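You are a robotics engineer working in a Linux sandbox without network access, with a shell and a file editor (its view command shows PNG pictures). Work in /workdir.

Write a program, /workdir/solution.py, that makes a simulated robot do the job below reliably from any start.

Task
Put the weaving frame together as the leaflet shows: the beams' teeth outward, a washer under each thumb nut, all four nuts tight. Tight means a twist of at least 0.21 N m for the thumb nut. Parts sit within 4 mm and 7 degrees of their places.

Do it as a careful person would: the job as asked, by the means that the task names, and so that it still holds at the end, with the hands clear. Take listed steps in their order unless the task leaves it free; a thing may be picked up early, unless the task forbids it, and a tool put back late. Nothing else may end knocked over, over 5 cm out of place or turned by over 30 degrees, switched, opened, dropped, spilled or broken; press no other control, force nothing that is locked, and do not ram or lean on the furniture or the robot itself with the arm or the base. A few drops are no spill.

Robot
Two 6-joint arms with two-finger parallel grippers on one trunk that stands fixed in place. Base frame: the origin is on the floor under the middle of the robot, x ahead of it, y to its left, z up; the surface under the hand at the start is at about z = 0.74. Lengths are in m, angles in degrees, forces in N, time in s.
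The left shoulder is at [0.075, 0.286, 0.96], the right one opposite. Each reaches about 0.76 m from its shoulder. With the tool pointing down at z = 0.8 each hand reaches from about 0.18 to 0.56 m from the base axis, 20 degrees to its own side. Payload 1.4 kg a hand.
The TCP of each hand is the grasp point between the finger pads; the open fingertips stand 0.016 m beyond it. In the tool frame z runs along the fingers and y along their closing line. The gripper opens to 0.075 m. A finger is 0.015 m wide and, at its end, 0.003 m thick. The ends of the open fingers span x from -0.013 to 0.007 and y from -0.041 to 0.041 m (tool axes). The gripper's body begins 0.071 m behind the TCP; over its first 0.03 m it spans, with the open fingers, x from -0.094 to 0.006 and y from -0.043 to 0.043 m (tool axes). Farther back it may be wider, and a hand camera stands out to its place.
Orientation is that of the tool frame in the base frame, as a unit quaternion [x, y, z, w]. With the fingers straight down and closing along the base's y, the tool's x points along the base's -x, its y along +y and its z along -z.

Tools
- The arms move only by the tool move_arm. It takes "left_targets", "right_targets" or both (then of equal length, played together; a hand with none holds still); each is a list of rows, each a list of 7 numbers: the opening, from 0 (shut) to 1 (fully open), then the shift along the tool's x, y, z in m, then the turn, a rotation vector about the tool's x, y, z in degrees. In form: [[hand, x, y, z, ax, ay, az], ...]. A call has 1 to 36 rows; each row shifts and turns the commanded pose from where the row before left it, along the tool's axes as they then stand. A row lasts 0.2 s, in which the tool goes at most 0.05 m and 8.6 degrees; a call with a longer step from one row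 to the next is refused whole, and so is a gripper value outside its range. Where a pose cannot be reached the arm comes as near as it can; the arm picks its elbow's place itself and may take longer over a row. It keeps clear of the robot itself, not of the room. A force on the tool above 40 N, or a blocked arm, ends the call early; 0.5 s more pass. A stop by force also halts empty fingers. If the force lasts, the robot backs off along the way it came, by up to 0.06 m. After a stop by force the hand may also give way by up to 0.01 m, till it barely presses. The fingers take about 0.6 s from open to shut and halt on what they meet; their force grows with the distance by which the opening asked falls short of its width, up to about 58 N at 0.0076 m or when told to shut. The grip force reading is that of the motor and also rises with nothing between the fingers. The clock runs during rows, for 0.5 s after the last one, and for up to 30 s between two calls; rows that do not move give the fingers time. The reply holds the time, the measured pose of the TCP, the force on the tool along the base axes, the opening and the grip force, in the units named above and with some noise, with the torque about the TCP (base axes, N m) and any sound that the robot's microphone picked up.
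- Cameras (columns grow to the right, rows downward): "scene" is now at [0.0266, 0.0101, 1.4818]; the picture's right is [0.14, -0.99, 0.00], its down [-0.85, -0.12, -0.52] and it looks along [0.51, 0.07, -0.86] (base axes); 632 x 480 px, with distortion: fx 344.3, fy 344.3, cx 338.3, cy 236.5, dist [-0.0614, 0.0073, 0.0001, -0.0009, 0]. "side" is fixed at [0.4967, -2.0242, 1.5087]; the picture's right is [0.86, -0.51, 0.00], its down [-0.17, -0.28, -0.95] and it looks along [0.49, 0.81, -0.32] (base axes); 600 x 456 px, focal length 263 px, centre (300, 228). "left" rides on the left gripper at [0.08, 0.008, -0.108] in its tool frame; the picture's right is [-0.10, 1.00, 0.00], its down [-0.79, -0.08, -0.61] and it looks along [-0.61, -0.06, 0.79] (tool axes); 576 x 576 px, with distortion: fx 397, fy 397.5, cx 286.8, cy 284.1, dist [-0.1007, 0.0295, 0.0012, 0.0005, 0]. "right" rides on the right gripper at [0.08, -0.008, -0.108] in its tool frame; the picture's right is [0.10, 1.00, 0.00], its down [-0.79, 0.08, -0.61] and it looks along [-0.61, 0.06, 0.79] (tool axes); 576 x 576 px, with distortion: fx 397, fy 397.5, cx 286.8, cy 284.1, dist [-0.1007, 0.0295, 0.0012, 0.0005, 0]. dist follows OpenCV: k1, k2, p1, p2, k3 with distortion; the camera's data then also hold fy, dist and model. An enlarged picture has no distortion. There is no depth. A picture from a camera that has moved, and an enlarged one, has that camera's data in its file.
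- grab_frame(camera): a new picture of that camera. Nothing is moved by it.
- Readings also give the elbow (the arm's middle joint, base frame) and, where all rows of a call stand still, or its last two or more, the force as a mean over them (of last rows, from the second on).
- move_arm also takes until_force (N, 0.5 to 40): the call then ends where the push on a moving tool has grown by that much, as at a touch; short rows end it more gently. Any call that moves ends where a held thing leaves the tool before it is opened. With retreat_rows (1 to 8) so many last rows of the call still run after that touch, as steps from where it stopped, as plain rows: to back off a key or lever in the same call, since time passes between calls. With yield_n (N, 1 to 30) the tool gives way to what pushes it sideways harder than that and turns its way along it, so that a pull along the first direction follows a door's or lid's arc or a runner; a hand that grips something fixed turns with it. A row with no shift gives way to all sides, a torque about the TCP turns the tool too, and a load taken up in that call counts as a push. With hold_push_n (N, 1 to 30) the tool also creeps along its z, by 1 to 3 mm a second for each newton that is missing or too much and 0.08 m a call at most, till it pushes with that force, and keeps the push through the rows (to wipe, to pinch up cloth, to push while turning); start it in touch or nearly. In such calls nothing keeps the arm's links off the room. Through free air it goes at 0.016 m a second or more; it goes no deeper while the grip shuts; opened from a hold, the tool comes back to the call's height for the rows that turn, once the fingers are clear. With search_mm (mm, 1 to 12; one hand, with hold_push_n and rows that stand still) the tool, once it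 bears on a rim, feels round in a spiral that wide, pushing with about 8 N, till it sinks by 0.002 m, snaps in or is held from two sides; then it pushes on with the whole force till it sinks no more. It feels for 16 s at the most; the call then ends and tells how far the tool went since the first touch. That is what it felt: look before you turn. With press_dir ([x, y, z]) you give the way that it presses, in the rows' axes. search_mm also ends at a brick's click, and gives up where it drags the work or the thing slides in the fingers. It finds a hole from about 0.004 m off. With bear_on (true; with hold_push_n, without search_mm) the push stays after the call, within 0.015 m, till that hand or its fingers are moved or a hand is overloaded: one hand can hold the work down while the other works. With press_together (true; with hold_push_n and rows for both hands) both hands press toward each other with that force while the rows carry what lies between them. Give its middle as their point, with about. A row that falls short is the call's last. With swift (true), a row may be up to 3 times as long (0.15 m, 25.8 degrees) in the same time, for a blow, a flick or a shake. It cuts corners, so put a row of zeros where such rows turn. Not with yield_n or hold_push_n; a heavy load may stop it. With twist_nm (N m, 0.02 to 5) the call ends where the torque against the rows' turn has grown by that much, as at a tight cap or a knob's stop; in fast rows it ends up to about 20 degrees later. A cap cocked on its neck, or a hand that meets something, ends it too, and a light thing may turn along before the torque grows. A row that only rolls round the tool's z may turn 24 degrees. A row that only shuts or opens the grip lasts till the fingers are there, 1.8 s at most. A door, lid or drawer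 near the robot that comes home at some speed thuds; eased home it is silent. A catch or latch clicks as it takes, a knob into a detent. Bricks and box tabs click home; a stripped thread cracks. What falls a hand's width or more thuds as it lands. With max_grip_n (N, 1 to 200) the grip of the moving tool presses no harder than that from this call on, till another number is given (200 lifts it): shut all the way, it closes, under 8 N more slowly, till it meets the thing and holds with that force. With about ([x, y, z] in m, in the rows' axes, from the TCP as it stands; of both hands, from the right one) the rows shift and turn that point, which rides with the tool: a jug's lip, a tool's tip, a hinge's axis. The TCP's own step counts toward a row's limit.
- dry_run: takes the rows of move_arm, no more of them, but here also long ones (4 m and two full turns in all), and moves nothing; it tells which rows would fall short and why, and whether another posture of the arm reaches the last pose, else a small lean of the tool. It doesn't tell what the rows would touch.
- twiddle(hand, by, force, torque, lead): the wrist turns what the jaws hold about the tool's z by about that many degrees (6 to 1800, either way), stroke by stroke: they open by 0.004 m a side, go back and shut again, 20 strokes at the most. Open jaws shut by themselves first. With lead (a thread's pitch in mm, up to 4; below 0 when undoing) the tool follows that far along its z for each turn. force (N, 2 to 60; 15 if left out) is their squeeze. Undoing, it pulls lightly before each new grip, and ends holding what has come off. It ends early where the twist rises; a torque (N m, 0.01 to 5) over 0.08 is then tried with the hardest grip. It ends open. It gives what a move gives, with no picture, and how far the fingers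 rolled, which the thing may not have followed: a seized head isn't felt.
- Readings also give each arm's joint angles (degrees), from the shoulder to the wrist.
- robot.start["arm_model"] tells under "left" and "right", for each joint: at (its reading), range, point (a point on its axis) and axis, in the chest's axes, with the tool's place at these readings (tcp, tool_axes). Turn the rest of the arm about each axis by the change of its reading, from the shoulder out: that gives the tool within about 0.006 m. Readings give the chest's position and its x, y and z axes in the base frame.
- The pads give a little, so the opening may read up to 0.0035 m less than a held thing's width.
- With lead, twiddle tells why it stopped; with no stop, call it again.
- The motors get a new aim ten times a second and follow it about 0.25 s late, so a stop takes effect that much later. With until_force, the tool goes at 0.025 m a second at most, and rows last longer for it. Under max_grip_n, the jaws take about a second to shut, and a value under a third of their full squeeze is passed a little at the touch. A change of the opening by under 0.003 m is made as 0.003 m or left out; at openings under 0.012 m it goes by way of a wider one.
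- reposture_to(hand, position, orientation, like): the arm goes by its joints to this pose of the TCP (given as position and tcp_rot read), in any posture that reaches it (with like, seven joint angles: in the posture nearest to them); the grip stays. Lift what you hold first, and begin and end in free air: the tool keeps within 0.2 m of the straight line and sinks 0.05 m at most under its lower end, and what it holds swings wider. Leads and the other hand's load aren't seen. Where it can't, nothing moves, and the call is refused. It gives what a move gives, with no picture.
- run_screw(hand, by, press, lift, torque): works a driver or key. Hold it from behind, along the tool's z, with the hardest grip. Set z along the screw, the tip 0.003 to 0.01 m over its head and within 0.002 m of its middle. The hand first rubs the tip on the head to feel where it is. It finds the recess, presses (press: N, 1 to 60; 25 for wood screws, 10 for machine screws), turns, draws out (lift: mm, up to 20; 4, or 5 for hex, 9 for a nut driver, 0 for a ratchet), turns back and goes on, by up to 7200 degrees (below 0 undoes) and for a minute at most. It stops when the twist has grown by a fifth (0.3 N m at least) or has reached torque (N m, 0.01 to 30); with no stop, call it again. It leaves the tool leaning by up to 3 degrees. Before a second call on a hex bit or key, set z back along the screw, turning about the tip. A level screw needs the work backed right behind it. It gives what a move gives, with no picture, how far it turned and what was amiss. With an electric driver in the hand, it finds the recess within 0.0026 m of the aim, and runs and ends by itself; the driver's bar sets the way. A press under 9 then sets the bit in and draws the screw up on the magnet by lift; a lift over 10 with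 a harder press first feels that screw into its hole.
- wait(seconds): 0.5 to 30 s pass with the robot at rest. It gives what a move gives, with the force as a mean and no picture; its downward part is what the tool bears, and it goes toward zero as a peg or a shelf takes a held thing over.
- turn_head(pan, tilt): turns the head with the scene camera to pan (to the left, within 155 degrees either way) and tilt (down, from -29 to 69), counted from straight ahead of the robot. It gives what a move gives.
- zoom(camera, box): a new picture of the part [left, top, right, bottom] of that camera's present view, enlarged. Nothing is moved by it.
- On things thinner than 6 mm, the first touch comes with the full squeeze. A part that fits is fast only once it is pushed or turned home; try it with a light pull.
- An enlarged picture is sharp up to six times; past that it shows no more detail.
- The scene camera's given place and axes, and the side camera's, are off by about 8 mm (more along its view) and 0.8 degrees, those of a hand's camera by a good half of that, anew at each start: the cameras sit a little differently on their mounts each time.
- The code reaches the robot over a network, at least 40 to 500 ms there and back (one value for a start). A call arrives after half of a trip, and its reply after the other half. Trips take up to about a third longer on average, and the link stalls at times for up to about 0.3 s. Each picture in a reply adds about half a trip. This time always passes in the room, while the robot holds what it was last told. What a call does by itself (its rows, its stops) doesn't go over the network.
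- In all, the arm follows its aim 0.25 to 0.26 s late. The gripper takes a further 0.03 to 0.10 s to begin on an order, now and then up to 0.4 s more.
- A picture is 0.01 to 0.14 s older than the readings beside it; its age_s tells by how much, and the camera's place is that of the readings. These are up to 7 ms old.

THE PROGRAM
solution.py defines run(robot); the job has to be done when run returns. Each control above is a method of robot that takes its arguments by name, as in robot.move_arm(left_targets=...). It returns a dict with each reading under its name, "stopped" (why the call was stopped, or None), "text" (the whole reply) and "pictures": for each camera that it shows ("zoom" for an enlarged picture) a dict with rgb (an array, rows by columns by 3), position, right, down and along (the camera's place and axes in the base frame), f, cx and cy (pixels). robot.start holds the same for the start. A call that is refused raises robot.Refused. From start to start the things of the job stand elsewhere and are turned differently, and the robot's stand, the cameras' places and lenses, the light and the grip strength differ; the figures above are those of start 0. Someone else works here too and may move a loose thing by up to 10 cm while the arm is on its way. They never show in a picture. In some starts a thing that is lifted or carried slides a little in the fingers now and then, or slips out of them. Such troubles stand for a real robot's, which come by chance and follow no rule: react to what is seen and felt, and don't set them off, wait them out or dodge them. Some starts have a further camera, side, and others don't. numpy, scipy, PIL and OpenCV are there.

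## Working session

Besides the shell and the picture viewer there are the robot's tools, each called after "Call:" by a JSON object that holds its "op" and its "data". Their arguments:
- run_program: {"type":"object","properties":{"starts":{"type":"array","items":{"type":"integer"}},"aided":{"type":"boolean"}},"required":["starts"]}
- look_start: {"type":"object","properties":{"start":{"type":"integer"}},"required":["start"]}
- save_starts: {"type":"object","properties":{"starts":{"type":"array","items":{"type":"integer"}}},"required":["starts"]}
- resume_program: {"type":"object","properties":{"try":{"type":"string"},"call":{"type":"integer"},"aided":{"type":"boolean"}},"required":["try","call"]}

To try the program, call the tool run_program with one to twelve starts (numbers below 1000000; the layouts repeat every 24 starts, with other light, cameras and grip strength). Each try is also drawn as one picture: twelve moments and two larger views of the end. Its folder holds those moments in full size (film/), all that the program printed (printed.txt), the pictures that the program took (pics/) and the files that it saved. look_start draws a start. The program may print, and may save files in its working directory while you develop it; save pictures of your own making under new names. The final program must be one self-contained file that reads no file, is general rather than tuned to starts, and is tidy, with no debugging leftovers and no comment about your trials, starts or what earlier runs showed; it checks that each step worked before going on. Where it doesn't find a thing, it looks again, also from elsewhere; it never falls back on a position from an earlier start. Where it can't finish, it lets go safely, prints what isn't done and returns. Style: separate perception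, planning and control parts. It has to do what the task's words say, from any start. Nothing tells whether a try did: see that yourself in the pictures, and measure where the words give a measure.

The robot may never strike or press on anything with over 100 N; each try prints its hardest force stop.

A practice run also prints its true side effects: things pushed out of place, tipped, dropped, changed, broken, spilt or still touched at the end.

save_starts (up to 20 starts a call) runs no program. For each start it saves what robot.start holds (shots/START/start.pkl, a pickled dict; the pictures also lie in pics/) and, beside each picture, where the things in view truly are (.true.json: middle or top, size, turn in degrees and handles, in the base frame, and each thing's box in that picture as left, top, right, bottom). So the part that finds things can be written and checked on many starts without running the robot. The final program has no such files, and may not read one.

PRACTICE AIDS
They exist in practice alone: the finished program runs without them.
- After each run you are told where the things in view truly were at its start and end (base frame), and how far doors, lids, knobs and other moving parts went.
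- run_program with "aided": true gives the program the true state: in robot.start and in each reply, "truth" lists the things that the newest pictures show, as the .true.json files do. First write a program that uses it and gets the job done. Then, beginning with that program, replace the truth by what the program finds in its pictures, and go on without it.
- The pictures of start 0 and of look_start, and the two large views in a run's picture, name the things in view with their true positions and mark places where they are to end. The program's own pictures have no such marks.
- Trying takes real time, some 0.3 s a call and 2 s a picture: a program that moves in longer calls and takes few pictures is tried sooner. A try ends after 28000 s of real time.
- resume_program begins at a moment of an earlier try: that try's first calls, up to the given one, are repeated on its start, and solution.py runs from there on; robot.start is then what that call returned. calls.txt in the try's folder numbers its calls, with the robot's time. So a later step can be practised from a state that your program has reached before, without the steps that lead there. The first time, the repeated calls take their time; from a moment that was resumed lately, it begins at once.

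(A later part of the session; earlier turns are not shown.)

```bash
cd /workdir && cat src/32_finding.py src/34_tracking.py
```

```text
# ======================================================================================
# Perception: finding the board and the parts
# ======================================================================================
SURE, LIKELY = 0.85, 0.6   # marks of a fit


def level_grid(T, half_x, half_y, cell):
    """Points of the plane z = 0 of a frame, as an array (x, y, 3)."""
    x, y = np.meshgrid(np.arange(-half_x, half_x + 1e-9, cell), np.arange(-half_y, half_y + 1e-9, cell), indexing="ij")
    return apply(T, np.stack([x, y, 0 * x], -1))


def find_board(picture):
    """The board's rough pose: the rectangle of its size that is lighter than its surroundings all round."""
    cell, band = 0.005, 3
    half = np.round(BOARD_HALF / cell).astype(int)
    best = (12.0, None)
    for yaw in range(-30, 31, 2):
        origin = frame((0.5, 0, BOARD_TOP)) @ turn(EZ, yaw)
        points = level_grid(origin, 0.45, 0.85, cell)
        red = picture.shows(picture.read_pose, points)[..., 0]
        rises = []
        for axis, size in ((0, (2 * half[1], band)), (1, (band, 2 * half[0]))):
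            strip = cv2.blur(red, size)
            rises += [np.roll(strip, side * (half[axis] - 2), axis) - np.roll(strip, side * (half[axis] + 2), axis)
                      for side in (-1, 1)]
        score = (np.min(rises, 0) + np.mean(rises, 0))[half[0]:-half[0], half[1]:-half[1]] / 2
        if score.max() > best[0]:
            x, y = np.unravel_index(score.argmax(), score.shape) + half
            best = (score.max(), frame(points[x, y], origin[:3, :3]))
    return best[1]


def set_white(picture, camera, board, scenery=()):
    """Takes the board's colour in this picture as its white, if enough of the board shows."""
    points = level_grid(board, 0.15, 0.41, 0.008).reshape(-1, 3)
    colours = picture.shows(camera, points[None])[0]
    lit = np.flatnonzero((colours[:, 0] > 90) & (colours[:, 2] < colours[:, 1]))
    lit = lit[~hidden(apply(inverse(camera), points[lit]), scenery)]
    plain = lit[colours[lit].max(1) < 250]
    if len(plain) > 30:
        tint = np.median(colours[plain] / colours[plain, 1:2], 0)
        picture.white = tint * np.median(colours[lit, 2]) / tint[2]


def mark_of(part, kind, picture):
    """How well a fitted part agrees with the picture in edges and colour: about 1 if it is really there."""
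    if part.count < 10 or not len(part.rim):
        return 0.0
    colour = picture.likeness(picture.colours(part.rim[None]), kind.colours).mean()
    return float(part.support * (0.6 + 0.8 * colour) / kind.contrast)


def attitudes(kind, any_tilt):
    """Rotations to try for a part: the ways it can lie, at all headings, or else all tilts."""
    period = 360 if kind.axis is None and len(kind.spins) == 1 else 180
    if not any_tilt:
        step = min(15.0, math.degrees(5 * MM / kind.shape.radius))
        if kind.axis is not None and kind.axis @ EZ:
            return [turn(EZ, yaw)[:3, :3] for yaw in (0, 15)]
        return [(turn(EZ, yaw) @ rest)[:3, :3] for rest in kind.rests
                for yaw in np.arange(0, period if rest[2, 2] ** 2 > 0.5 else 360, step)]
    small = kind.shape.radius < 0.05
    tilts = np.arange(18, 180 if kind.axis is None else 91, 18) if small else (9, 18, 28)
    rolls = np.arange(0, period, 18 if small else 4) if kind.axis is None or not small else [0]
    return [(turn((math.cos(a), math.sin(a), 0), tilt) @ turn(EZ, roll))[:3, :3] for tilt in tilts for roll in rolls
            for a in np.linspace(0, 2 * math.pi, 4 + int(16 * math.sin(math.radians(tilt))), endpoint=False)]


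class Finder:
    """Finds parts in one picture whose camera pose is known."""

    def __init__(self, picture, camera, board, screens=()):
        self.picture, self.camera, self.board, self.screens = picture, camera, board, list(screens)
        self.back = inverse(camera)
        ahead = picture.meets(camera, np.array([picture.width, picture.height]) / 2, BOARD_TOP)[0]
        scale = picture.focal[0] / apply(self.back, ahead)[2]
        self.relief = Relief(picture, max(1, int(round(1.3 * MM * scale))))
        self.cell = self.relief.step / scale
        self.scenery, self.terrain = [], None

    def find(self, kind, wanted, known, guesses):
        """Up to `wanted` more parts of a kind; guesses are poses to try first, as (pose, lies flat)."""
        known, found = list(known), []
        self.take_in(known)
        likeness = self.picture.likeness(self.relief.small, kind.colours)

        def accept(candidates, least):
            for mark, body in sorted(candidates, key=lambda item: -item[0]):
                if mark > least and len(found) < wanted and not any(overlap(body, other) for other in known + found):
                    found.append(body)
            self.take_in(known + found)

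        doubtful = [self.judge(kind, pose, level, 1.5) for pose, level in guesses]
        accept(doubtful, SURE)
        for any_tilt in (False, True):
            tried = []
            while len(found) < wanted and len(tried) < wanted + (1 if any_tilt else 4):
                fresh = [seed for seed in self.seeds(kind, found + known)
                         if all(np.linalg.norm(seed - old) > 8 * self.relief.step for old in tried)]
                if not fresh:
                    break
                tried.append(fresh[0])
                doubtful += self.search(kind, fresh[0], likeness, any_tilt)
                accept(doubtful, SURE)
        accept(doubtful, LIKELY)
        return found

    def take_in(self, bodies):
        self.scenery = self.screens + [(b.kind.shape, self.back @ b.pose, -0.1 * MM) for b in [self.board] + bodies]
        self.terrain = Terrain().with_bodies([self.board] + bodies).grown(-Terrain.CELL)

    def seeds(self, kind, bodies):
        """Pixels where the kind's colour gathers on or near the board, away from the known bodies."""
        likeness = self.picture.likeness(self.relief.small, kind.colours[:1])
        free = np.ones(likeness.shape, np.uint8)
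        for body in bodies:
            for solid in body.kind.shape.solids:
                outline = self.picture.project(apply(self.back @ body.pose, solid.corners)) / self.relief.step
                cv2.fillConvexPoly(free, cv2.convexHull(outline.astype(np.int32)), 0)
        radius = kind.shape.radius / self.cell
        mass = cv2.GaussianBlur(likeness * cv2.erode(free, np.ones((3, 3))), (0, 0), radius * 0.45)
        peaks = np.argwhere((mass == cv2.dilate(mass, np.ones((int(radius) | 1,) * 2))) & (mass > 0.06))
        if not len(peaks):
            return []
        pixels = (peaks[:, ::-1] + 0.5) * self.relief.step
        spots = apply(inverse(self.board.pose), self.picture.meets(self.camera, pixels, BOARD_TOP + 0.01))
        off = np.linalg.norm(np.maximum(np.abs(spots[:, :2]) - BOARD_HALF, 0), axis=1)
        rank = mass[tuple(peaks.T)] / (1 + (off / 0.04) ** 2)
        return [pixels[i] for i in np.argsort(-rank) if off[i] < 0.16]

    def search(self, kind, seed, likeness, any_tilt):
        """The best few fits of a part near a pixel, as (mark, body)."""
        span = kind.shape.radius * 0.6 / self.cell + 3
        shifts = shifts_within(span, 1 if span < 14 else 2)
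        middle = self.picture.meets(self.camera, seed, BOARD_TOP + 0.012)[0]
        rough = []
        for R in attitudes(kind, any_tilt):
            pose = frame(middle - R @ kind.shape.centre, R)
            trace = Trace(self.picture, kind.shape, self.back @ pose, [], (3 + span / 12) * self.relief.step)
            if trace.outline.sum() > 5:
                inner, outer = (self.relief.sums(likeness[None], np.zeros(len(rim), int), rim, np.ones(len(rim)), shifts)
                                for rim in (trace.beside(k * self.relief.step) for k in (-2, 3)))
                scores = self.relief.match([trace], shifts) + 0.25 * (inner - 0.5 * outer)
                moved = self.picture.meets(self.camera, seed + shifts[scores.argmax()] * self.relief.step, middle[2])
                rough.append((scores.max(), shifted(pose, moved[0] - middle)))
        rough.sort(key=lambda item: -item[0])
        fitted = [self.refine(kind, pose, spread_of(4, 9), []) for _, pose in rough[:12 if any_tilt else 5]]
        fitted.sort(key=lambda item: -item[0])
        return [result for _, unknown in fitted[:2] for result in self.settle(kind, unknown.pose)]

    def refine(self, kind, pose, spread, scenery):
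        part = Unknown(pose, spread, [(kind.shape, np.eye(4))])
        Fit(self.picture, Unknown(self.camera), np.eye(4), [part], scenery, 3).run(rounds(6) * 2)
        whole = Trace(self.picture, kind.shape, self.back @ part.pose, [], 3).weight.sum()
        return mark_of(part, kind, self.picture) * min(1.0, 0.6 + 0.6 * part.count / max(whole, 1)), part

    def judge(self, kind, pose, level, leeway_mm):
        spread = lying_spread(leeway_mm, 3) if level else spread_of(leeway_mm, 4)
        mark, part = self.refine(kind, pose, spread, self.scenery)
        body = Body(kind, part.pose, level)
        if not level:
            sight = unit(body.middle - self.camera[:3, 3]) * 6 * MM
            body.spread[:3, :3] += np.outer(sight, sight)
        return mark, body

    def settle(self, kind, pose):
        """A part's fits when it is slid along the line of sight until it rests on something."""
        axis = EZ if kind.axis is None else kind.axis
        ups = np.array([(rest @ spin)[2, :3] for rest in kind.rests for spin in kind.spins])
        up = ups[(ups @ pose[2, :3]).argmax()]
        if kind.axis is not None and not axis @ EZ:
            up = unit(pose[2, :3] - axis * (pose[2, :3] @ axis))
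        middle = apply(pose, kind.shape.centre)
        lean = angle_between(pose[:3, :3] @ up, EZ)
        tries = [(pose, False)] if lean > 2.5 else []
        if lean < 10:
            tries.append((turned_about(pose, middle, aligning(pose[:3, :3] @ up, EZ)), True))
        results = []
        for pose, level in tries:
            under = Terrain.underside(kind.shape, pose)
            under = under[np.argsort(under[:, 2])][::max(1, len(under) // 600)]
            slides = unit(middle - self.camera[:3, 3]) * np.arange(-70, 40, 0.5)[:, None] * MM
            gaps = self.terrain.clearance(under + slides[:, None])
            for i in np.flatnonzero((gaps[:-1] > 0) & (gaps[1:] <= 0) & (gaps[:-1] < 2 * MM))[-2:]:
                mark, body = self.judge(kind, shifted(pose, slides[i] - EZ * gaps[i]), level, 1)
                results.append((mark + 0.06 * level, body))
        return results


def overlap(one, other):
    """Whether two bodies would be inside each other."""
    if np.linalg.norm(one.middle - other.middle) > one.kind.shape.radius + other.kind.shape.radius:
        return False
    if one.kind is other.kind:
        return np.linalg.norm(one.middle - other.middle) < 0.015
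    return other.kind.shape.distance(apply(inverse(other.pose), one.middle[None]))[0] < -5 * MM
# ======================================================================================
# Perception: keeping the scene and the hands up to date
# ======================================================================================
class Setback(Exception):
    """A step has not worked out; the scene has to be looked over again."""


def obstacles(picture, camera, scene):
    """A height map of what stands beside and behind the board: wherever the bench's own colour is hidden."""
    terrain = Terrain()
    cells = np.stack(np.mgrid[0:Terrain.SIZE[0]:2, 0:Terrain.SIZE[1]:2], -1) * Terrain.CELL + Terrain.CORNER
    points = np.insert(cells, 2, BENCH_TOP, axis=2)
    local = apply(inverse(scene.board.pose), points)
    beyond = (np.abs(local[..., :2]) - BOARD_HALF).max(-1)
    logs = np.log(picture.shows(camera, points) + 3)
    tint = logs[..., [0, 2]] - logs[..., 1:2]
    bench = np.median(tint[(beyond > 0.01) & (beyond < 0.03)], 0)
    hidden_bench = (np.linalg.norm(tint - bench, axis=2) > 0.17) & (beyond > 0.012) & (local[..., 0] > -0.12)
    for part in scene.parts:
        outline = picture.meets(camera, picture.project(apply(inverse(camera) @ part.pose, part.kind.shape.corners)), BENCH_TOP)
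        hull = cv2.convexHull(((outline[:, 1::-1] - Terrain.CORNER[::-1]) / Terrain.CELL / 2).astype(np.int32))
        hidden_bench &= cv2.fillConvexPoly(np.ones(beyond.shape, np.uint8), hull, 0) > 0
    taken = cv2.morphologyEx(hidden_bench.astype(np.uint8), cv2.MORPH_OPEN, np.ones((7, 7))) > 0
    behind = (local[..., 0] > BOARD_HALF[0]) & (np.abs(local[..., 1]) < BOARD_HALF[1]) | (local[..., 0] > 0.3)
    inward = cv2.distanceTransform(taken.astype(np.uint8), cv2.DIST_L2, 3) * 2 * Terrain.CELL
    heights = BENCH_TOP + taken * np.where(behind, 0.36, np.clip(0.04 + inward, 0.062, 0.11))
    heights[(cells[..., 0] < 0.12) & (np.abs(cells[..., 1]) < 0.17)] = 1.3   # the robot's own trunk
    terrain.heights[:] = np.kron(heights, np.ones((2, 2)))
    return terrain


def finger_mount(pictures, mount):
    """The hand camera's pose in the tool frame, corrected by where the open fingertips show in its pictures."""
    lens = pictures[0]
    grey = np.sort([picture.smooth.max(2) for picture in pictures], axis=0)[-2]
    tips = np.array([[5.5, -38.8, 16], [5.5, 38.8, 16]]) * MM
    roots = np.array([[0, -42, -40], [0, 42, -40]]) * MM
    back, rays = inverse(mount), []
    for tip, root in zip(tips, roots):
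        expected, neck, inside = lens.project(apply(back, [tip, tip * [1, 1.05, 0], root]))
        ahead = unit(expected - neck)
        across = np.array([ahead[1], -ahead[0]])
        along, aside = np.arange(-70, 50, 0.2), np.arange(-50, 50, 0.2)
        grid = expected + along[:, None, None] * ahead + aside[:, None] * across
        patch = cv2.remap(grey, grid.astype(np.float32), None, cv2.INTER_LINEAR)
        level = (np.percentile(patch, 5) + np.percentile(patch, 80)) / 2
        labels = cv2.connectedComponents((patch < level).astype(np.uint8))[1]
        finger = labels == np.bincount(labels[0], labels[0] > 0).argmax()
        end = np.flatnonzero(finger.any(1)).max()
        section = aside[finger[max(end - 14, 0)]]
        if end > len(along) - 5 or not 5 < np.ptp(section) < 14:
            return None
        rays.append(unit(lens.rays(expected + along[end] * ahead + section.mean() * across)[0]) @ mount[:3, :3].T)
    planes = [np.eye(3) - np.outer(ray, ray) for ray in rays]
    position = np.linalg.solve(sum(planes), sum(plane @ tip for plane, tip in zip(planes, tips)))
    return frame(position, mount[:3, :3]) if np.linalg.norm(position - mount[:3, 3]) < 0.025 else None


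class Eyes:
    """Takes pictures and brings the scene and the arms' calibration up to date with them."""
    TILE = np.array([158, 120])

    def __init__(self, robot, scene):
        self.robot, self.scene = robot, scene

    def picture(self, camera, box=None):
        if box is None:
            return self.robot.grab_frame(camera=camera)["pictures"][camera]
        return self.robot.zoom(camera=camera, box=[int(edge) for edge in box])["pictures"]["zoom"]

    def find_board(self):
        """Turns the head to the board and fixes the board's pose, which all else is measured against."""
        for pan, tilt in ((8, 57), (35, 55), (-25, 55), (8, 40)):
            self.robot.turn_head(pan=pan, tilt=tilt)
            picture = Picture(self.picture("scene"))
            rough = find_board(picture)
            for pose in () if rough is None else (rough, rough @ turn(EZ, 180)):
                board = Unknown(pose, lying_spread(20, 2), [(BOARD.shape, np.eye(4))])
                viewer = Unknown(picture.read_pose, spread_of(9, 0.8))
                Fit(picture, viewer, np.eye(4), [board], spacing=3).run(rounds(12))
                if board.support > 0.42:
                    self.scene.board = Body(BOARD, board.pose)
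                    self.robot.turn_head(pan=heading(board.pose[:3, 3] - viewer.pose[:3, 3]), tilt=57)
                    return
        raise Setback("the board is not in sight")

    def survey(self):
        """Finds the base and all loose parts with the scene camera."""
        scene = self.scene
        whole = Picture(self.picture("scene"))
        board = Unknown(scene.board.pose, None, [(BOARD.shape, np.eye(4))])
        viewer = Unknown(whole.read_pose, spread_of(12, 1))
        Fit(whole, viewer, np.eye(4), [board], spacing=3).run(rounds(20))
        region = level_grid(scene.board.pose @ at(10), 0.23, 0.55, 0.01).reshape(-1, 3)
        pixels = whole.project(apply(inverse(viewer.pose), region))
        low, high = np.maximum(pixels.min(0), 0), np.minimum(pixels.max(0), [whole.width, whole.height])
        counts = np.ceil((high - low - 8) / (self.TILE - 8)).astype(int)
        corners = itertools.product(*(np.linspace(a, b, n) for a, b, n in zip(low, high - self.TILE, counts)))
        close = mosaic([self.picture("scene", np.r_[corner, corner + self.TILE]) for corner in corners])
        Fit(close, viewer, np.eye(4), [board]).run(rounds(12))
        if board.support < 0.35:
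            raise Setback("the board does not show where it was")
        set_white(close, viewer.pose, scene.board.pose)
        finder = Finder(close, viewer.pose, scene.board)
        self.find_base(finder)
        earlier = scene.loose()
        scene.parts = [part for part in scene.parts if part not in earlier]
        self.find_parts(finder, earlier)
        scene.surroundings = obstacles(whole, viewer.pose, scene)

    def find_base(self, finder):
        scene = self.scene
        guess = scene.board.pose @ BASE.holders[0] if scene.base is None else scene.base.pose
        found = finder.find(BASE, 1, [], [(guess, True)])
        if not found:
            raise Setback("the base is not in sight")
        scene.base = scene.base or found[0]
        scene.base.local, scene.base.spread = found[0].local, found[0].spread

    def find_parts(self, finder, earlier=(), kinds=(BEAM, COMB, BAR, BLOCK, NUT, WASHER)):
        """Adds to the scene the missing parts that a finder can see."""
        scene = self.scene
        for kind in kinds:
            wanted = len(kind.places) - sum(part.kind is kind for part in scene.parts)
            guesses = [(part.pose, part.level) for part in earlier if part.kind is kind]
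            guesses += [(scene.board.pose @ holder, True) for holder in kind.holders]
            guesses += [(scene.place_pose(kind, place), True) for place in scene.vacant(kind)]
            if wanted:
                scene.parts += finder.find(kind, wanted, [scene.base] + scene.loose() + scene.seated(), guesses)

    def screens(self, arm, camera):
        """What hides the bench from a hand's camera: the hands, and what this one holds."""
        screens = [(arm.shape, inverse(arm.mount), 2.5 * MM)]
        screens.append((arm.partner.shape, inverse(camera) @ arm.partner.pose, 6 * MM))
        if arm.load is not None:
            screens.append((arm.load.kind.shape, inverse(arm.mount) @ arm.load.local, 1.5 * MM))
        return screens

    def look(self, arm, focus=None, pressing=False):
        """Takes a picture with a hand's camera and goes over it."""
        return self.go_over(arm, Picture(self.picture(arm.side)), focus, pressing)

    def go_over(self, arm, picture, focus=None, pressing=False):
        """Updates the hand, its load and the things in its picture; returns the focus's mark.

        A hand that presses on something bends, so the arm's calibration does not learn from it.
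        """
        scene = self.scene
        tool, spread = arm.calibration.estimate()
        spread = spread + spread_of(2, 0.5) * pressing
        bodies = [scene.board, scene.base] + scene.loose() + [p for p in scene.seated() if p is focus]
        bodies = [b for b in bodies if b in (scene.board, scene.base)
                  or picture.may_show(b.kind.shape, inverse(tool @ arm.mount) @ b.pose)]

        def prepared(start):
            things = [Unknown(b.pose, self.leeway(b, b is focus), [(b.kind.shape, np.eye(4))]) for b in bodies]
            things[1].pieces += [(p.kind.shape, p.local) for p in scene.seated() if p is not focus]
            viewer = Unknown(tool, spread)
            viewer.pose = start
            return Fit(picture, viewer, arm.mount, things, self.screens(arm, start @ arm.mount))

        doubt = 3 * picture.focal[0] / 0.17 * math.sqrt(np.trace(spread[:3, :3]) / 3 + (0.8 * MM) ** 2)
        fit = prepared(tool).run(rounds(doubt + picture.focal[0] / 60))
        if doubt > 25 or fit.viewer.support < 0.33:
            starts = prepared(tool).sweep(min(max(2 * doubt, 40), 130))[:3]
            fit = max([fit] + [prepared(start).run(rounds(14)) for start in starts], key=lambda f: f.viewer.support)
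        if fit.viewer.support < 0.25 and fit.viewer.count > 40:
            raise Setback(f"the {arm.side} hand's picture does not match the scene")
        if not pressing:
            arm.calibration.learn(fit.viewer.pose, fit.viewer.spread)
        arm.bend = step_between(arm.calibration.estimate()[0], fit.viewer.pose)
        camera = fit.viewer.pose @ arm.mount
        picture.white = arm.lens.white
        covers = [(b.kind.shape, inverse(camera) @ b.pose, 2 * MM) for b in bodies + scene.seated()]
        set_white(picture, camera, scene.board.pose, fit.screens + covers[1:])
        arm.lens.white, arm.view = picture.white, picture
        marks = {}
        for body, thing in zip(bodies[1:], fit.things[1:]):
            marks[body] = thing.presence
            if thing.presence > LIKELY:
                body.put(thing.pose, body.carrier)
                body.spread = thing.spread
        if arm.load is not None:
            marks[arm.load] = self.fit_load(arm, picture, camera)
        return marks.get(focus, 0.0)

    @staticmethod
    def leeway(body, in_focus):
        """The covariance that a body's pose starts a fit with."""
        if body.kind is BOARD:
            return None
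        shift = 3 if body.kind is BAR else 1 if in_focus else 0.2
        turning = math.degrees(shift * MM / body.kind.shape.radius)
        return body.spread + (lying_spread if body.level else spread_of)(shift, turning)

    def fit_load(self, arm, picture, camera):
        """Updates how the load sits in the fingers, where it may have slid; returns its mark."""
        load, scene = arm.load, self.scene
        screens = [(arm.shape, inverse(arm.mount), 0.8 * MM)]
        screens += [(b.kind.shape, inverse(camera) @ b.pose, -0.2 * MM) for b in [scene.board, scene.base] + scene.seated()]
        shape, back = load.kind.shape, inverse(arm.mount)

        def fitted(start, spread):
            part = Unknown(load.local, spread, [(shape, np.eye(4))])
            part.pose = start
            Fit(picture, Unknown(np.eye(4)), arm.mount, [part], screens, 3).run(rounds(7))
            return part

        pivot = EZ * 0.012
        falling, swinging = np.r_[arm.pose[2, :3] * [1, 0, 1], 0, 0, 0], np.r_[np.cross(EY, load.local[:3, 3] - pivot), EY]
        sliding = np.array([falling * 4 * MM, np.r_[EZ, 0, 0, 0] * 1.5 * MM, swinging * 0.2])
        sliding = sliding.T @ sliding
        part = fitted(load.local, load.spread + sliding * 0.003 + spread_of(0.05, 0.2))
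        relief, rough = Relief(picture, 2), []
        shifts = np.array(list(itertools.product((-1, 0, 1), range(-16, 17))), np.int32)
        for tilt in np.arange(-6, 7) * 2.2 * MM / shape.radius:
            pose = turned_about(load.local, pivot, EY * tilt)
            trace = Trace(picture, shape, back @ pose, screens + [(shape, back @ pose, -0.1 * MM)], 4)
            if len(trace):
                scores = relief.match([trace], shifts)
                slide = shifts[scores.argmax(), 1] * relief.step / picture.focal[1] * apply(back, pivot)[2]
                rough.append((scores.max(), shifted(pose, arm.mount[:3, 1] * [slide, 0, slide])))
        for _, pose in sorted(rough, key=lambda item: -item[0])[:3]:
            slid = fitted(pose, load.spread + sliding + spread_of(0.4, 1))
            if slid.presence > part.presence + 0.1:
                part = slid
        if part.presence > LIKELY:
            load.local, load.spread = part.pose, part.spread
        return part.presence

    def find_again(self, arm, part):
        """Searches a hand's last picture for a loose part that is not as it was thought to be."""
        scene, camera = self.scene, arm.pose @ arm.mount
        finder = Finder(arm.view, camera, scene.board, self.screens(arm, camera))
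        others = [scene.base] + [p for p in scene.loose() + scene.seated() if p is not part]
        found = finder.find(part.kind, 1, others, [(part.pose, part.level)])
        if not found:
            raise Setback(f"a {part.kind.name} is not where it was")
        part.local, part.level, part.spread = found[0].local, found[0].level, found[0].spread
```

```bash
cd /workdir && cat src/40_kinematics.py src/50_planning.py
```

```text
# ======================================================================================
# The arms' kinematics
# ======================================================================================
class Linkage:
    """Closed-form kinematics of one arm: a swivel, three pitch joints, a wrist yaw and a roll."""

    def __init__(self, model, chest):
        point = np.array(model["point"], float) + chest
        self.swivel = np.r_[point[0, :2], point[1, 2]]
        self.offset = np.linalg.norm(point[1] - self.swivel)
        upper, fore = point[3] - point[1], point[4] - point[3]
        self.upper, self.fore = np.linalg.norm(upper), np.linalg.norm(fore)
        self.straight = model["at"][3] - angle_between(upper, fore)
        axes = np.array(model["tool_axes"], float).T
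        wrist = point[6] + axes[:, 2] * (axes[:, 2] @ (point[5] - point[6]))
        self.link = np.linalg.norm(wrist - point[4])
        self.wrist = axes.T @ (wrist - chest - model["tcp"])
        self.limits = np.array(model["range"], float)[[0, 1, 3, 4, 5, 6]]
        self.limits[0], self.limits[4] = (-140, 140), self.limits[4] - 90

    def solve(self, poses):
        """For tool poses (n, 4, 4): joint angles in degrees, and each joint's point and axis."""
        R = poses[:, :3, :3]
        wrist = poses[:, :3, 3] + R @ self.wrist
        out = wrist - self.swivel
        azimuth = np.arctan2(out[:, 1], out[:, 0])
        radial = np.c_[np.cos(azimuth), np.sin(azimuth), 0 * azimuth]
        across = np.cross(EZ, radial)
        z = R[:, :, 2]
        pitch = np.arctan2((z * radial).sum(1), -z[:, 2])
        yaw = np.arcsin(np.clip((z * across).sum(1), -1, 1))
        forward = np.hypot(out[:, 0], out[:, 1]) - self.offset - self.link * np.sin(pitch)
        rise = out[:, 2] + self.link * np.cos(pitch)
        cosine = (forward ** 2 + rise ** 2 - self.upper ** 2 - self.fore ** 2) / (2 * self.upper * self.fore)
        bend = np.arccos(np.clip(cosine, -1, 1))
        lean = np.arctan2(forward, rise) - np.arctan2(self.fore * np.sin(bend), self.upper + self.fore * np.cos(bend))
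        yaw_axis = radial * np.cos(pitch)[:, None] + EZ * np.sin(pitch)[:, None]
        roll = np.arctan2((R[:, :, 1] * yaw_axis).sum(1), -(R[:, :, 0] * yaw_axis).sum(1))
        angles = np.degrees(np.c_[azimuth, lean, bend, math.pi - pitch - lean - bend, yaw, roll])
        angles[:, 2:4] += self.straight, -self.straight
        shoulder = self.swivel + radial * self.offset
        elbow = shoulder + self.upper * (radial * np.sin(lean)[:, None] + EZ * np.cos(lean)[:, None])
        knuckle = shoulder + radial * forward[:, None] + EZ * rise[:, None]
        points = np.stack([self.swivel + 0 * shoulder, shoulder, elbow, knuckle, wrist, wrist], 1)
        axes = np.stack([EZ + 0 * across, across, across, across, yaw_axis, z], 1)
        return angles, points, axes

    def angles(self, pose):
        return self.solve(pose[None])[0][0]

    def pose(self, angles):
        """The tool pose at six joint angles."""
        azimuth, lean, bend, wrist, yaw, roll = np.radians(angles + np.array([0, 0, -1, 1, 0, 0]) * self.straight)
        radial = np.array([math.cos(azimuth), math.sin(azimuth), 0])
        across = np.cross(EZ, radial)
        upper, fore, link = (radial * math.sin(a) + EZ * math.cos(a) for a in np.cumsum([lean, bend, wrist]))
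        centre = self.swivel + radial * self.offset + upper * self.upper + fore * self.fore + link * self.link
        z = link * math.cos(yaw) + across * math.sin(yaw)
        x = np.cross(across, link)
        R = np.c_[x, np.cross(z, x), z] @ rot(EZ * roll)
        return frame(centre - R @ self.wrist, R)

    def margin(self, poses):
        """How many degrees the joints keep from their limits, and the elbow from being nearly straight."""
        angles = self.solve(np.asarray(poses).reshape(-1, 4, 4))[0]
        free = np.minimum(angles - self.limits[:, 0], self.limits[:, 1] - angles).min(1)
        return np.minimum(free, (angles[:, 2] - self.straight - 16) / 2)


class Calibration:
    """Learns from the hand camera's fixes how the true tool pose differs from the one that is read.

    The unknowns, in a Kalman filter: joint offsets, sag under gravity, play in the gears, the shoulder's
    and the tool's mounting, and a small local remainder that fades as the hand moves on.
    """
    PLAY = 0.12   # degrees
    MASS_CENTRE = np.array([-0.04, 0, -0.11])
    LOCAL = np.r_[[1.0 * MM] * 3, np.radians([0.2] * 3)]
    JITTER = np.r_[[0.15 * MM] * 3, np.radians([0.04] * 3)]

    def __init__(self, linkage):
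        self.linkage = linkage
        self.values = np.r_[np.zeros(6), np.radians([0, 1.2, 2.5, 7, 10, 1.5, self.PLAY]), np.zeros(23)]
        self.spread = np.diag(np.r_[np.radians([2.5] * 6), np.radians([0, 1, 2, 5, 7, 2]),
                                    np.radians([0.04] + [0.06] * 5), [8 * MM] * 3, np.radians([0.5, 0.5, 1]),
                                    [1.5 * MM] * 3, np.radians([0.5] * 3), self.LOCAL] ** 2)
        self.reading, self.slack = None, np.zeros(6)

    def slack_after(self, slack, start, end):
        """Where the gears stand within their play (-1 to 1) after a move between two readings."""
        return np.clip(slack + (self.linkage.angles(end) - self.linkage.angles(start)) / self.PLAY, -1, 1)

    def basis(self, reading, slack):
        """How each unknown shifts and turns the tool."""
        _, points, axes = (a[0] for a in self.linkage.solve(reading[None]))
        tcp, R = reading[:3, 3], reading[:3, :3]
        joints = np.c_[np.cross(axes, tcp - points), axes].T
        load = (np.cross(apply(reading, self.MASS_CENTRE) - points, -EZ) * axes).sum(1)
        shoulder = np.eye(6)
        shoulder[:3, 3:] = -skew(tcp - points[0])
        return np.c_[joints, joints * load, joints * -slack, shoulder, np.kron(np.eye(2), R), np.eye(6)]

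    def follow(self, reading):
        """Takes note of a new reading."""
        if self.reading is not None:
            distance, angle = gap(self.reading, reading)
            if distance < 0.25 * MM and angle < 0.06:
                return
            self.slack = self.slack_after(self.slack, self.reading, reading)
            kept = np.r_[np.ones(30), np.full(6, math.exp(-distance / 0.25 - angle / 50))]
            self.values *= kept
            self.spread *= np.outer(kept, kept)
            self.spread[30:, 30:] += np.diag((1 - kept[30:] ** 2) * self.LOCAL ** 2 + self.JITTER ** 2)
        self.reading = reading

    def estimate(self):
        """The true tool pose now, and its covariance."""
        F = self.basis(self.reading, self.slack)
        return nudged(self.reading, F @ self.values), F @ self.spread @ F.T

    def learn(self, pose, spread):
        """Takes in the tool pose and covariance that a picture has made of the estimate."""
        F = self.basis(self.reading, self.slack)
        before = F @ self.spread @ F.T
        gain = self.spread @ F.T @ np.linalg.inv(before)
        self.values += gain @ (step_between(self.reading, pose) - F @ self.values)
        self.spread -= gain @ (before - spread) @ gain.T

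    def readings_for(self, poses):
        """What has to be read, one after the other, for the tool to be at these true poses."""
        readings, last, slack = [], self.reading, self.slack
        for pose in poses:
            reading = pose
            for _ in range(6):
                now = self.slack_after(slack, last, reading)
                error = self.basis(reading, now) @ self.values
                reading = nudged(pose, -error)
            readings.append(reading)
            last, slack = reading, now
        return readings
# ======================================================================================
# Planning: grasps, stopovers for regrasping, and paths
# ======================================================================================
SPARE = 5 * MM   # between each open finger and a part


@functools.lru_cache(maxsize=None)
def hand_points(opening_mm):
    """Points all over the hand, in the tool frame: those of the fingers' ends, and the rest."""
    def cover(solid, spacing):
        axes = [np.linspace(a, b, int((b - a) / spacing) + 2) for a, b in zip(solid.corners.min(0), solid.corners.max(0))]
        grid = np.stack(np.meshgrid(*axes), -1).reshape(-1, 3)
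        return grid[np.abs(solid.distance(grid) + spacing / 2) <= spacing / 2 + 1e-6]

    solids = gripper_shape(opening_mm).solids
    ends = [(a + (b - a) * share) for solid in solids[:2] for tip, neck in [solid.corners.reshape(2, 4, 3)]
            for side in (0, 1) for across in np.linspace(0, 1, 5) for share in (0, 0.08, 0.17, 0.28, 0.42, 0.6, 0.8)
            for a, b in [[face[side] + (face[side + 2] - face[side]) * across for face in (tip, neck)]]]
    camera = [(82 + x, y, -113 + z) for x in (-15, 0, 15) for y in (-22, 0, 22) for z in (-15, 0, 15)]
    camera += [(x, 0, -108) for x in range(10, 70, 10)]
    rest = [cover(solid, 0.009) for solid in solids[2:4]] + [cover(solid, 0.018) for solid in solids[4:]]
    return np.array(ends), np.concatenate(rest + [s.corners for s in solids[2:]] + [np.array(camera) * MM])


def placed(poses, points):
    """Points (m, 3) of a frame, for each of its poses (n, 4, 4)."""
    return points @ poses[:, :3, :3].transpose(0, 2, 1) + poses[:, None, :3, 3]


def way_out(tool):
    """The direction in which a hand leaves a grasp: upward, between its fingers."""
    return unit(EZ - tool[:3, 1] * tool[2, 1])


class Move:
    """One carry: an arm takes a part with a grasp, to one of its places or else to a stopover."""

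    def __init__(self, cost, arm, part, grasp, spin, place=None, stopover=None):
        self.cost, self.arm, self.part, self.place, self.stopover = cost, arm, part, place, stopover
        self.grasp, self.width = part.kind.spins[spin] @ part.kind.grasps[grasp], part.kind.widths[grasp]


def cost_of(move):
    return np.inf if move is None else move.cost


class Planner:
    """Plans for one part, among everything else on the bench."""
    REGRASP = 6.0   # the cost of a stopover

    def __init__(self, scene, arms, part, ignoring=()):
        self.scene, self.arms, self.part, self.kind = scene, arms, part, part.kind
        self.others = [other for other in scene.loose() if other is not part and other not in ignoring]
        self.terrain = scene.terrain([part, *ignoring])
        self.tight, self.roomy, self.wide = (self.terrain.grown(m * MM) for m in (1.5, 4.5, 7.5))

    def costs(self, arm, tools, widths):
        """What each tool pose costs an arm: infinite if it is out of reach or the hand would hit something."""
        lean = np.degrees(np.arccos(np.clip(-tools[:, 2, 2], -1, 1)))
        slant = np.degrees(np.arcsin(np.minimum(np.abs(tools[:, 2, 1]), 1)))
        costs = np.where((lean < 57) & (slant < 36), (lean / 28) ** 2 + (slant / 16) ** 2, np.inf)
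        live = np.flatnonzero(np.isfinite(costs))
        above = tools[live]
        above[:, 2, 3] += 0.06
        margin = np.minimum(arm.linkage.margin(tools[live]), arm.linkage.margin(above) + 2)
        costs[live] += np.where(margin > 5, np.maximum(16 - margin, 0) / 5, np.inf)
        for width in np.unique(widths):
            live = np.flatnonzero(np.isfinite(costs) & (widths == width))
            ends, rest = hand_points(round((width + 2 * SPARE) / MM))
            ends = placed(tools[live], np.r_[ends, hand_points(round(width / MM))[0]])
            fits = self.tight.clearance(ends) > 0.3 * MM
            costs[live] += np.where(fits, 1.5 * (self.roomy.clearance(ends) < 0.3 * MM), np.inf)
            live = live[fits]
            room = self.wide.clearance(placed(tools[live], rest))
            sight = placed(tools[live], np.linspace((0.015, 0, -0.008), arm.mount[:3, 3], 24))
            costs[live] += np.where(room > 3 * MM, np.maximum(1 - room / 0.012, 0), np.inf)
            costs[live] += 2.0 * (self.terrain.clearance(sight) < 0)
        return costs

    def options(self, poses):
        """For the part at each pose: the cost of each grasp for each arm (pose, arm, grasp), and its best spin."""
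        kind = self.kind
        tools = np.array(poses)[:, None, None] @ kind.spins[:, None] @ kind.grasps
        widths = np.broadcast_to(kind.widths, tools.shape[:3]).ravel()
        costs = np.stack([self.costs(arm, tools.reshape(-1, 4, 4), widths).reshape(tools.shape[:3])
                          for arm in self.arms], 1)
        return costs.min(2), costs.argmin(2)

    def covered(self):
        """Whether something lies over the part."""
        inner = self.terrain.grown(-Terrain.CELL)
        return any((inner.heights[tuple(cells.T)] > top + 2 * MM).sum() > 3
                   for cells, _, top in Terrain.columns(self.kind.shape, self.part.pose)
                   if len(cells) and top.max() > self.part.middle[2])

    def stopovers(self, near, count=9):
        """Poses in which the part can lie free on the board, near a point, and a cost for each."""
        flat = (np.abs(self.terrain.heights - BOARD_TOP) < 0.3 * MM).astype(np.uint8)
        free = cv2.distanceTransform((self.terrain.heights < BOARD_TOP + MM).astype(np.uint8), cv2.DIST_L2, 3) * Terrain.CELL
        inland = cv2.distanceTransform(flat, cv2.DIST_L2, 3) * Terrain.CELL
        cells = np.argwhere((inland > 0.02) & (free > 0.026))[::23]
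        spots = cells * Terrain.CELL + Terrain.CORNER
        penalty = 2 * np.maximum(1 - np.minimum(free, inland + 0.015)[tuple(cells.T)] / 0.05, 0)
        penalty += 3 * np.linalg.norm(spots - near, axis=1)
        chosen = []
        for i in np.argsort(penalty):
            if len(chosen) < count and all(np.linalg.norm(spots[i] - spots[j]) > 0.05 for j in chosen):
                chosen.append(i)
        poses, costs = [], []
        for rest in self.kind.rests[:3]:
            period = 180 if len(self.kind.spins) > 1 and (rest[2, 2] > 0.5) else 360
            for yaw in [0] if self.kind in (WASHER, NUT) else range(0, period, 30):
                pose = self.scene.board.pose @ turn(EZ, yaw) @ rest
                pose = shifted(pose, np.r_[(0.4, 0) - apply(pose, self.kind.shape.centre)[:2], 0])
                under = Terrain.underside(self.kind.shape, pose)[::3]
                for i in chosen:
                    shift = np.r_[spots[i] - (0.4, 0), 0]
                    on_board = self.terrain.height(under + shift) > BOARD_TOP - MM
                    if self.wide.height(under + shift).max() < BOARD_TOP + MM and on_board.mean() > 0.9:
                        poses.append(shifted(pose, shift))
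                        costs.append(penalty[i] + 1.0 * (rest is not self.kind.rests[0]))
        return poses, np.array(costs)

    def place_free(self, place):
        """Whether no loose part lies in the way of a place."""
        goal = self.scene.place_pose(self.kind, place)
        return Terrain().with_bodies(self.others).clearance(Terrain.underside(self.kind.shape, goal)) > 0

    def to_place(self, places):
        """The first move of the cheapest way to one of these places, or None."""
        places = [place for place in places if self.place_free(place)]
        if not places or self.covered():
            return None
        (start,), (spins,) = self.options([self.part.pose])
        goals = self.options([self.scene.place_pose(self.kind, place) for place in places])[0]

        def move(totals, **where):
            index, arm, grasp = np.unravel_index(totals.argmin(), totals.shape)
            where = {name: choices[index] for name, choices in where.items()}
            return Move(totals.min(), self.arms[arm], self.part, grasp, spins[arm, grasp], **where)

        best = move(start + goals, place=places)
        if best.cost > self.REGRASP + 1 and np.isfinite(start).any():
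            poses, extra = self.stopovers((self.scene.base.middle[0] - 0.08, 0.0))
            if poses:
                stops = self.options(poses)[0].astype(np.float32)
                onward = (stops + goals.min(0)).min((1, 2)) + extra + self.REGRASP
                second = (stops + onward[:, None, None]).min(0)
                onward = np.minimum(onward, (stops + second).min((1, 2)) + extra + self.REGRASP)
                best = min(best, move(start + stops + onward[:, None, None], stopover=poses), key=lambda m: m.cost)
        return best if np.isfinite(best.cost) else None

    def aside(self, spots):
        """The cheapest move that takes the part away from some spots and from the frame, or None."""
        poses, extra = self.stopovers(self.part.middle[:2] - (0.12, 0), 16)
        if self.covered() or not poses:
            return None
        middles = placed(np.array(poses), self.kind.shape.centre[None])[:, 0]
        distances = np.linalg.norm(middles[:, None] - np.r_[spots, [self.part.middle]], axis=2).min(1)
        outside = (np.abs(apply(inverse(self.scene.base.pose), middles)[:, :2]) - (0.088, 0.13)).max(1)
        extra = extra + np.where(distances > 0.05, 0.3 / distances, np.inf) + 50 * np.maximum(0.07 - outside, 0)
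        (start,), (spins,) = self.options([self.part.pose])
        totals = start + self.options(poses)[0] + extra[:, None, None]
        index, arm, grasp = np.unravel_index(totals.argmin(), totals.shape)
        move = Move(totals.min(), self.arms[arm], self.part, grasp, spins[arm, grasp], stopover=poses[index])
        return move if np.isfinite(move.cost) else None

    def setting_down(self, arm, goals, width):
        """For the part as it sits in a hand: the cheapest of the poses that look like one of the goals, or None."""
        poses = (np.array(goals)[:, None] @ self.kind.spins).reshape(-1, 4, 4)
        tools = poses @ inverse(arm.load.local)
        tools[:, 2, 3] += 1.5 * MM
        costs = self.costs(arm, tools, np.full(len(tools), width))
        return poses[costs.argmin()] if np.isfinite(costs.min()) else None


def next_move(scene, arms, kind):
    """The next carry toward filling a kind's places, if need be one that clears the way; None if there is none.

    Far places come first: a hand leans over the near ones to reach them.
    """
    places = scene.vacant(kind)
    places = [place for place in places if kind.places[place][0, 3] > max(kind.places[p][0, 3] for p in places) - MM]

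    def cheapest(parts, ignoring=()):
        moves = [Planner(scene, arms, part, ignoring).to_place(places) for part in parts]
        return min(filter(None, moves), key=cost_of, default=None)

    best = cheapest(scene.loose(kind))
    ideal = cheapest(scene.loose(kind), scene.loose()) if cost_of(best) > Planner.REGRASP else best
    if cost_of(ideal) + Planner.REGRASP >= cost_of(best):
        return best
    spots = np.array([ideal.part.middle] + [scene.place_pose(kind, place)[:3, 3] for place in places])
    distances = {other: other.kind.shape.distance(apply(inverse(other.pose), spots)).min() for other in scene.loose()}
    near = sorted((other for other in distances if other is not ideal.part and distances[other] < 0.16), key=distances.get)
    gains = {other: cost_of(cheapest([ideal.part], [other])) for other in near}
    for other in sorted(near, key=lambda other: round(min(gains[other], 99))):
        move = Planner(scene, arms, other).aside(spots) if best is None or gains[other] + Planner.REGRASP < best.cost else None
        if move:
            return move
    return best


def room_between(arm, tools, partner_tools):
    """For each of an arm's tool poses, how far it stays from the other arm in all the poses of that one."""
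    spheres = np.array([(0, 0, 0, 28), (-18, 0, -30, 38), (-45, 0, -82, 66), (40, 0, -108, 28), (82, 0, -113, 33),
                        (-44, 0, -150, 52)]) * MM

    def centres(arm, tools):
        joints = arm.linkage.solve(tools)[1]
        forearm = [joints[:, 2] + (joints[:, 3] - joints[:, 2]) * share for share in (0, 0.33, 0.67, 1)]
        return np.concatenate([placed(tools, spheres[:, :3]), np.stack(forearm + [joints[:, 4]], 1)], 1)

    radii = np.r_[spheres[:, 3], [0.055] * 5]
    apart = np.linalg.norm(centres(arm, tools)[:, None, :, None] - centres(arm.partner, partner_tools)[:, None], axis=-1)
    return (apart - radii - radii[:, None]).min((1, 2, 3))


class Turning:
    """How a nut is run down: one arm turns it in strokes, while the other one presses on the base."""
    SPOTS = [(x, y, 36) for x in (-45, 0, 45) for y in (-110, 110)] + [(x, y, 20) for x in (-75, 75) for y in (-65, 0, 70)]

    def __init__(self, scene, arms, nut):
        planner, stud = Planner(scene, arms, nut), scene.place_pose(NUT, nut.place)
        headings = np.array(about(EZ, 15))
        grasps = headings @ NUT.grasps[:, None]
        touches = headings[::2] @ np.array([pose for pose, _ in pinch((0, 0, 0), 0, (0, 15, 30, 42), bite=0.1)])[:, None]
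        holds = np.concatenate([at(*spot) @ touches.reshape(-1, 4, 4) for spot in self.SPOTS])
        levers = np.linalg.norm(holds[:, :2, 3] - NUT.places[nut.place][:2, 3], axis=1)
        self.cost = np.inf
        for arm in arms:
            tools, presses = stud @ grasps, scene.base.pose @ at(z=3) @ holds
            costs = planner.costs(arm, tools.reshape(-1, 4, 4), np.full(tools[..., 0, 0].size, NUT.widths[0]))
            holding = planner.costs(arm.partner, presses, np.zeros(len(presses))) + (0.15 / levers) ** 2
            usable = np.flatnonzero(np.isfinite(holding) & (levers > 0.07))
            strokes = []
            for span, slowness in ((120, 0), (90, 0.5), (60, 1.5), (30, 5)):
                covered = (np.arange(len(headings))[:, None] - np.arange(span // 15 + 1)) % len(headings)
                worst = costs.reshape(tools.shape[:2])[:, covered].max(2) + slowness
                strokes += [(worst[lean, first], span, lean, covered[first]) for lean, first in np.argwhere(np.isfinite(worst))]
            for cost, span, lean, covered in sorted(strokes, key=lambda stroke: stroke[0])[:12 if len(usable) else 0]:
                room = room_between(arm.partner, presses[usable], tools[lean, covered])
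                totals = cost + holding[usable] + np.where(room > 0.02, np.maximum(0.07 - room, 0) / 0.015, np.inf)
                if totals.min() < self.cost:
                    self.cost, self.arm, self.span = totals.min(), arm, span
                    self.grasp, self.hold = grasps[lean, covered[0]], holds[usable[totals.argmin()]]


def path(arm, goal, terrain):
    """True tool poses that lead an arm to a goal, as low as the terrain allows; None if there is no way."""
    linkage, start = arm.linkage, arm.pose
    points = np.concatenate(hand_points(round(arm.grip / MM)))
    if arm.load is not None:
        points = np.r_[points, apply(inverse(start), Terrain.underside(arm.load.kind.shape, arm.load.pose)[::7])]
    terrain = terrain.grown(0.012)
    first, last = linkage.angles(start), linkage.angles(goal)
    drawn_in = [np.r_[angles[0], 10, 100, 68, 0, angles[5]] for angles in (first, (first + last) / 2, last)]
    for vias in ([], drawn_in[1:2], drawn_in[::2]):
        poses = [start]
        for a, b in itertools.pairwise([first, *vias, last]):
            steps = int(np.abs(b - a).max() / 3.5) + 1
            poses += [linkage.pose(a + (b - a) * (i + 1) / steps) for i in range(steps)]
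        poses = np.array(poses)
        lift = np.maximum(0.012 - terrain.clearance(placed(poses, points)), 0)
        reach = np.arange(len(poses))
        poses[:, 2, 3] += np.array([lift[np.abs(reach - i) <= 3].max() for i in reach])
        room = room_between(arm, poses, arm.partner.pose[None])
        if (lift.max() < 0.13 and linkage.margin(poses).min() > min(0, linkage.margin(start)[0] - 1)
                and room.min() > min(0.01, room[0] - 0.005)):
            return [poses[0], *poses, poses[-1], goal]
    return None
```

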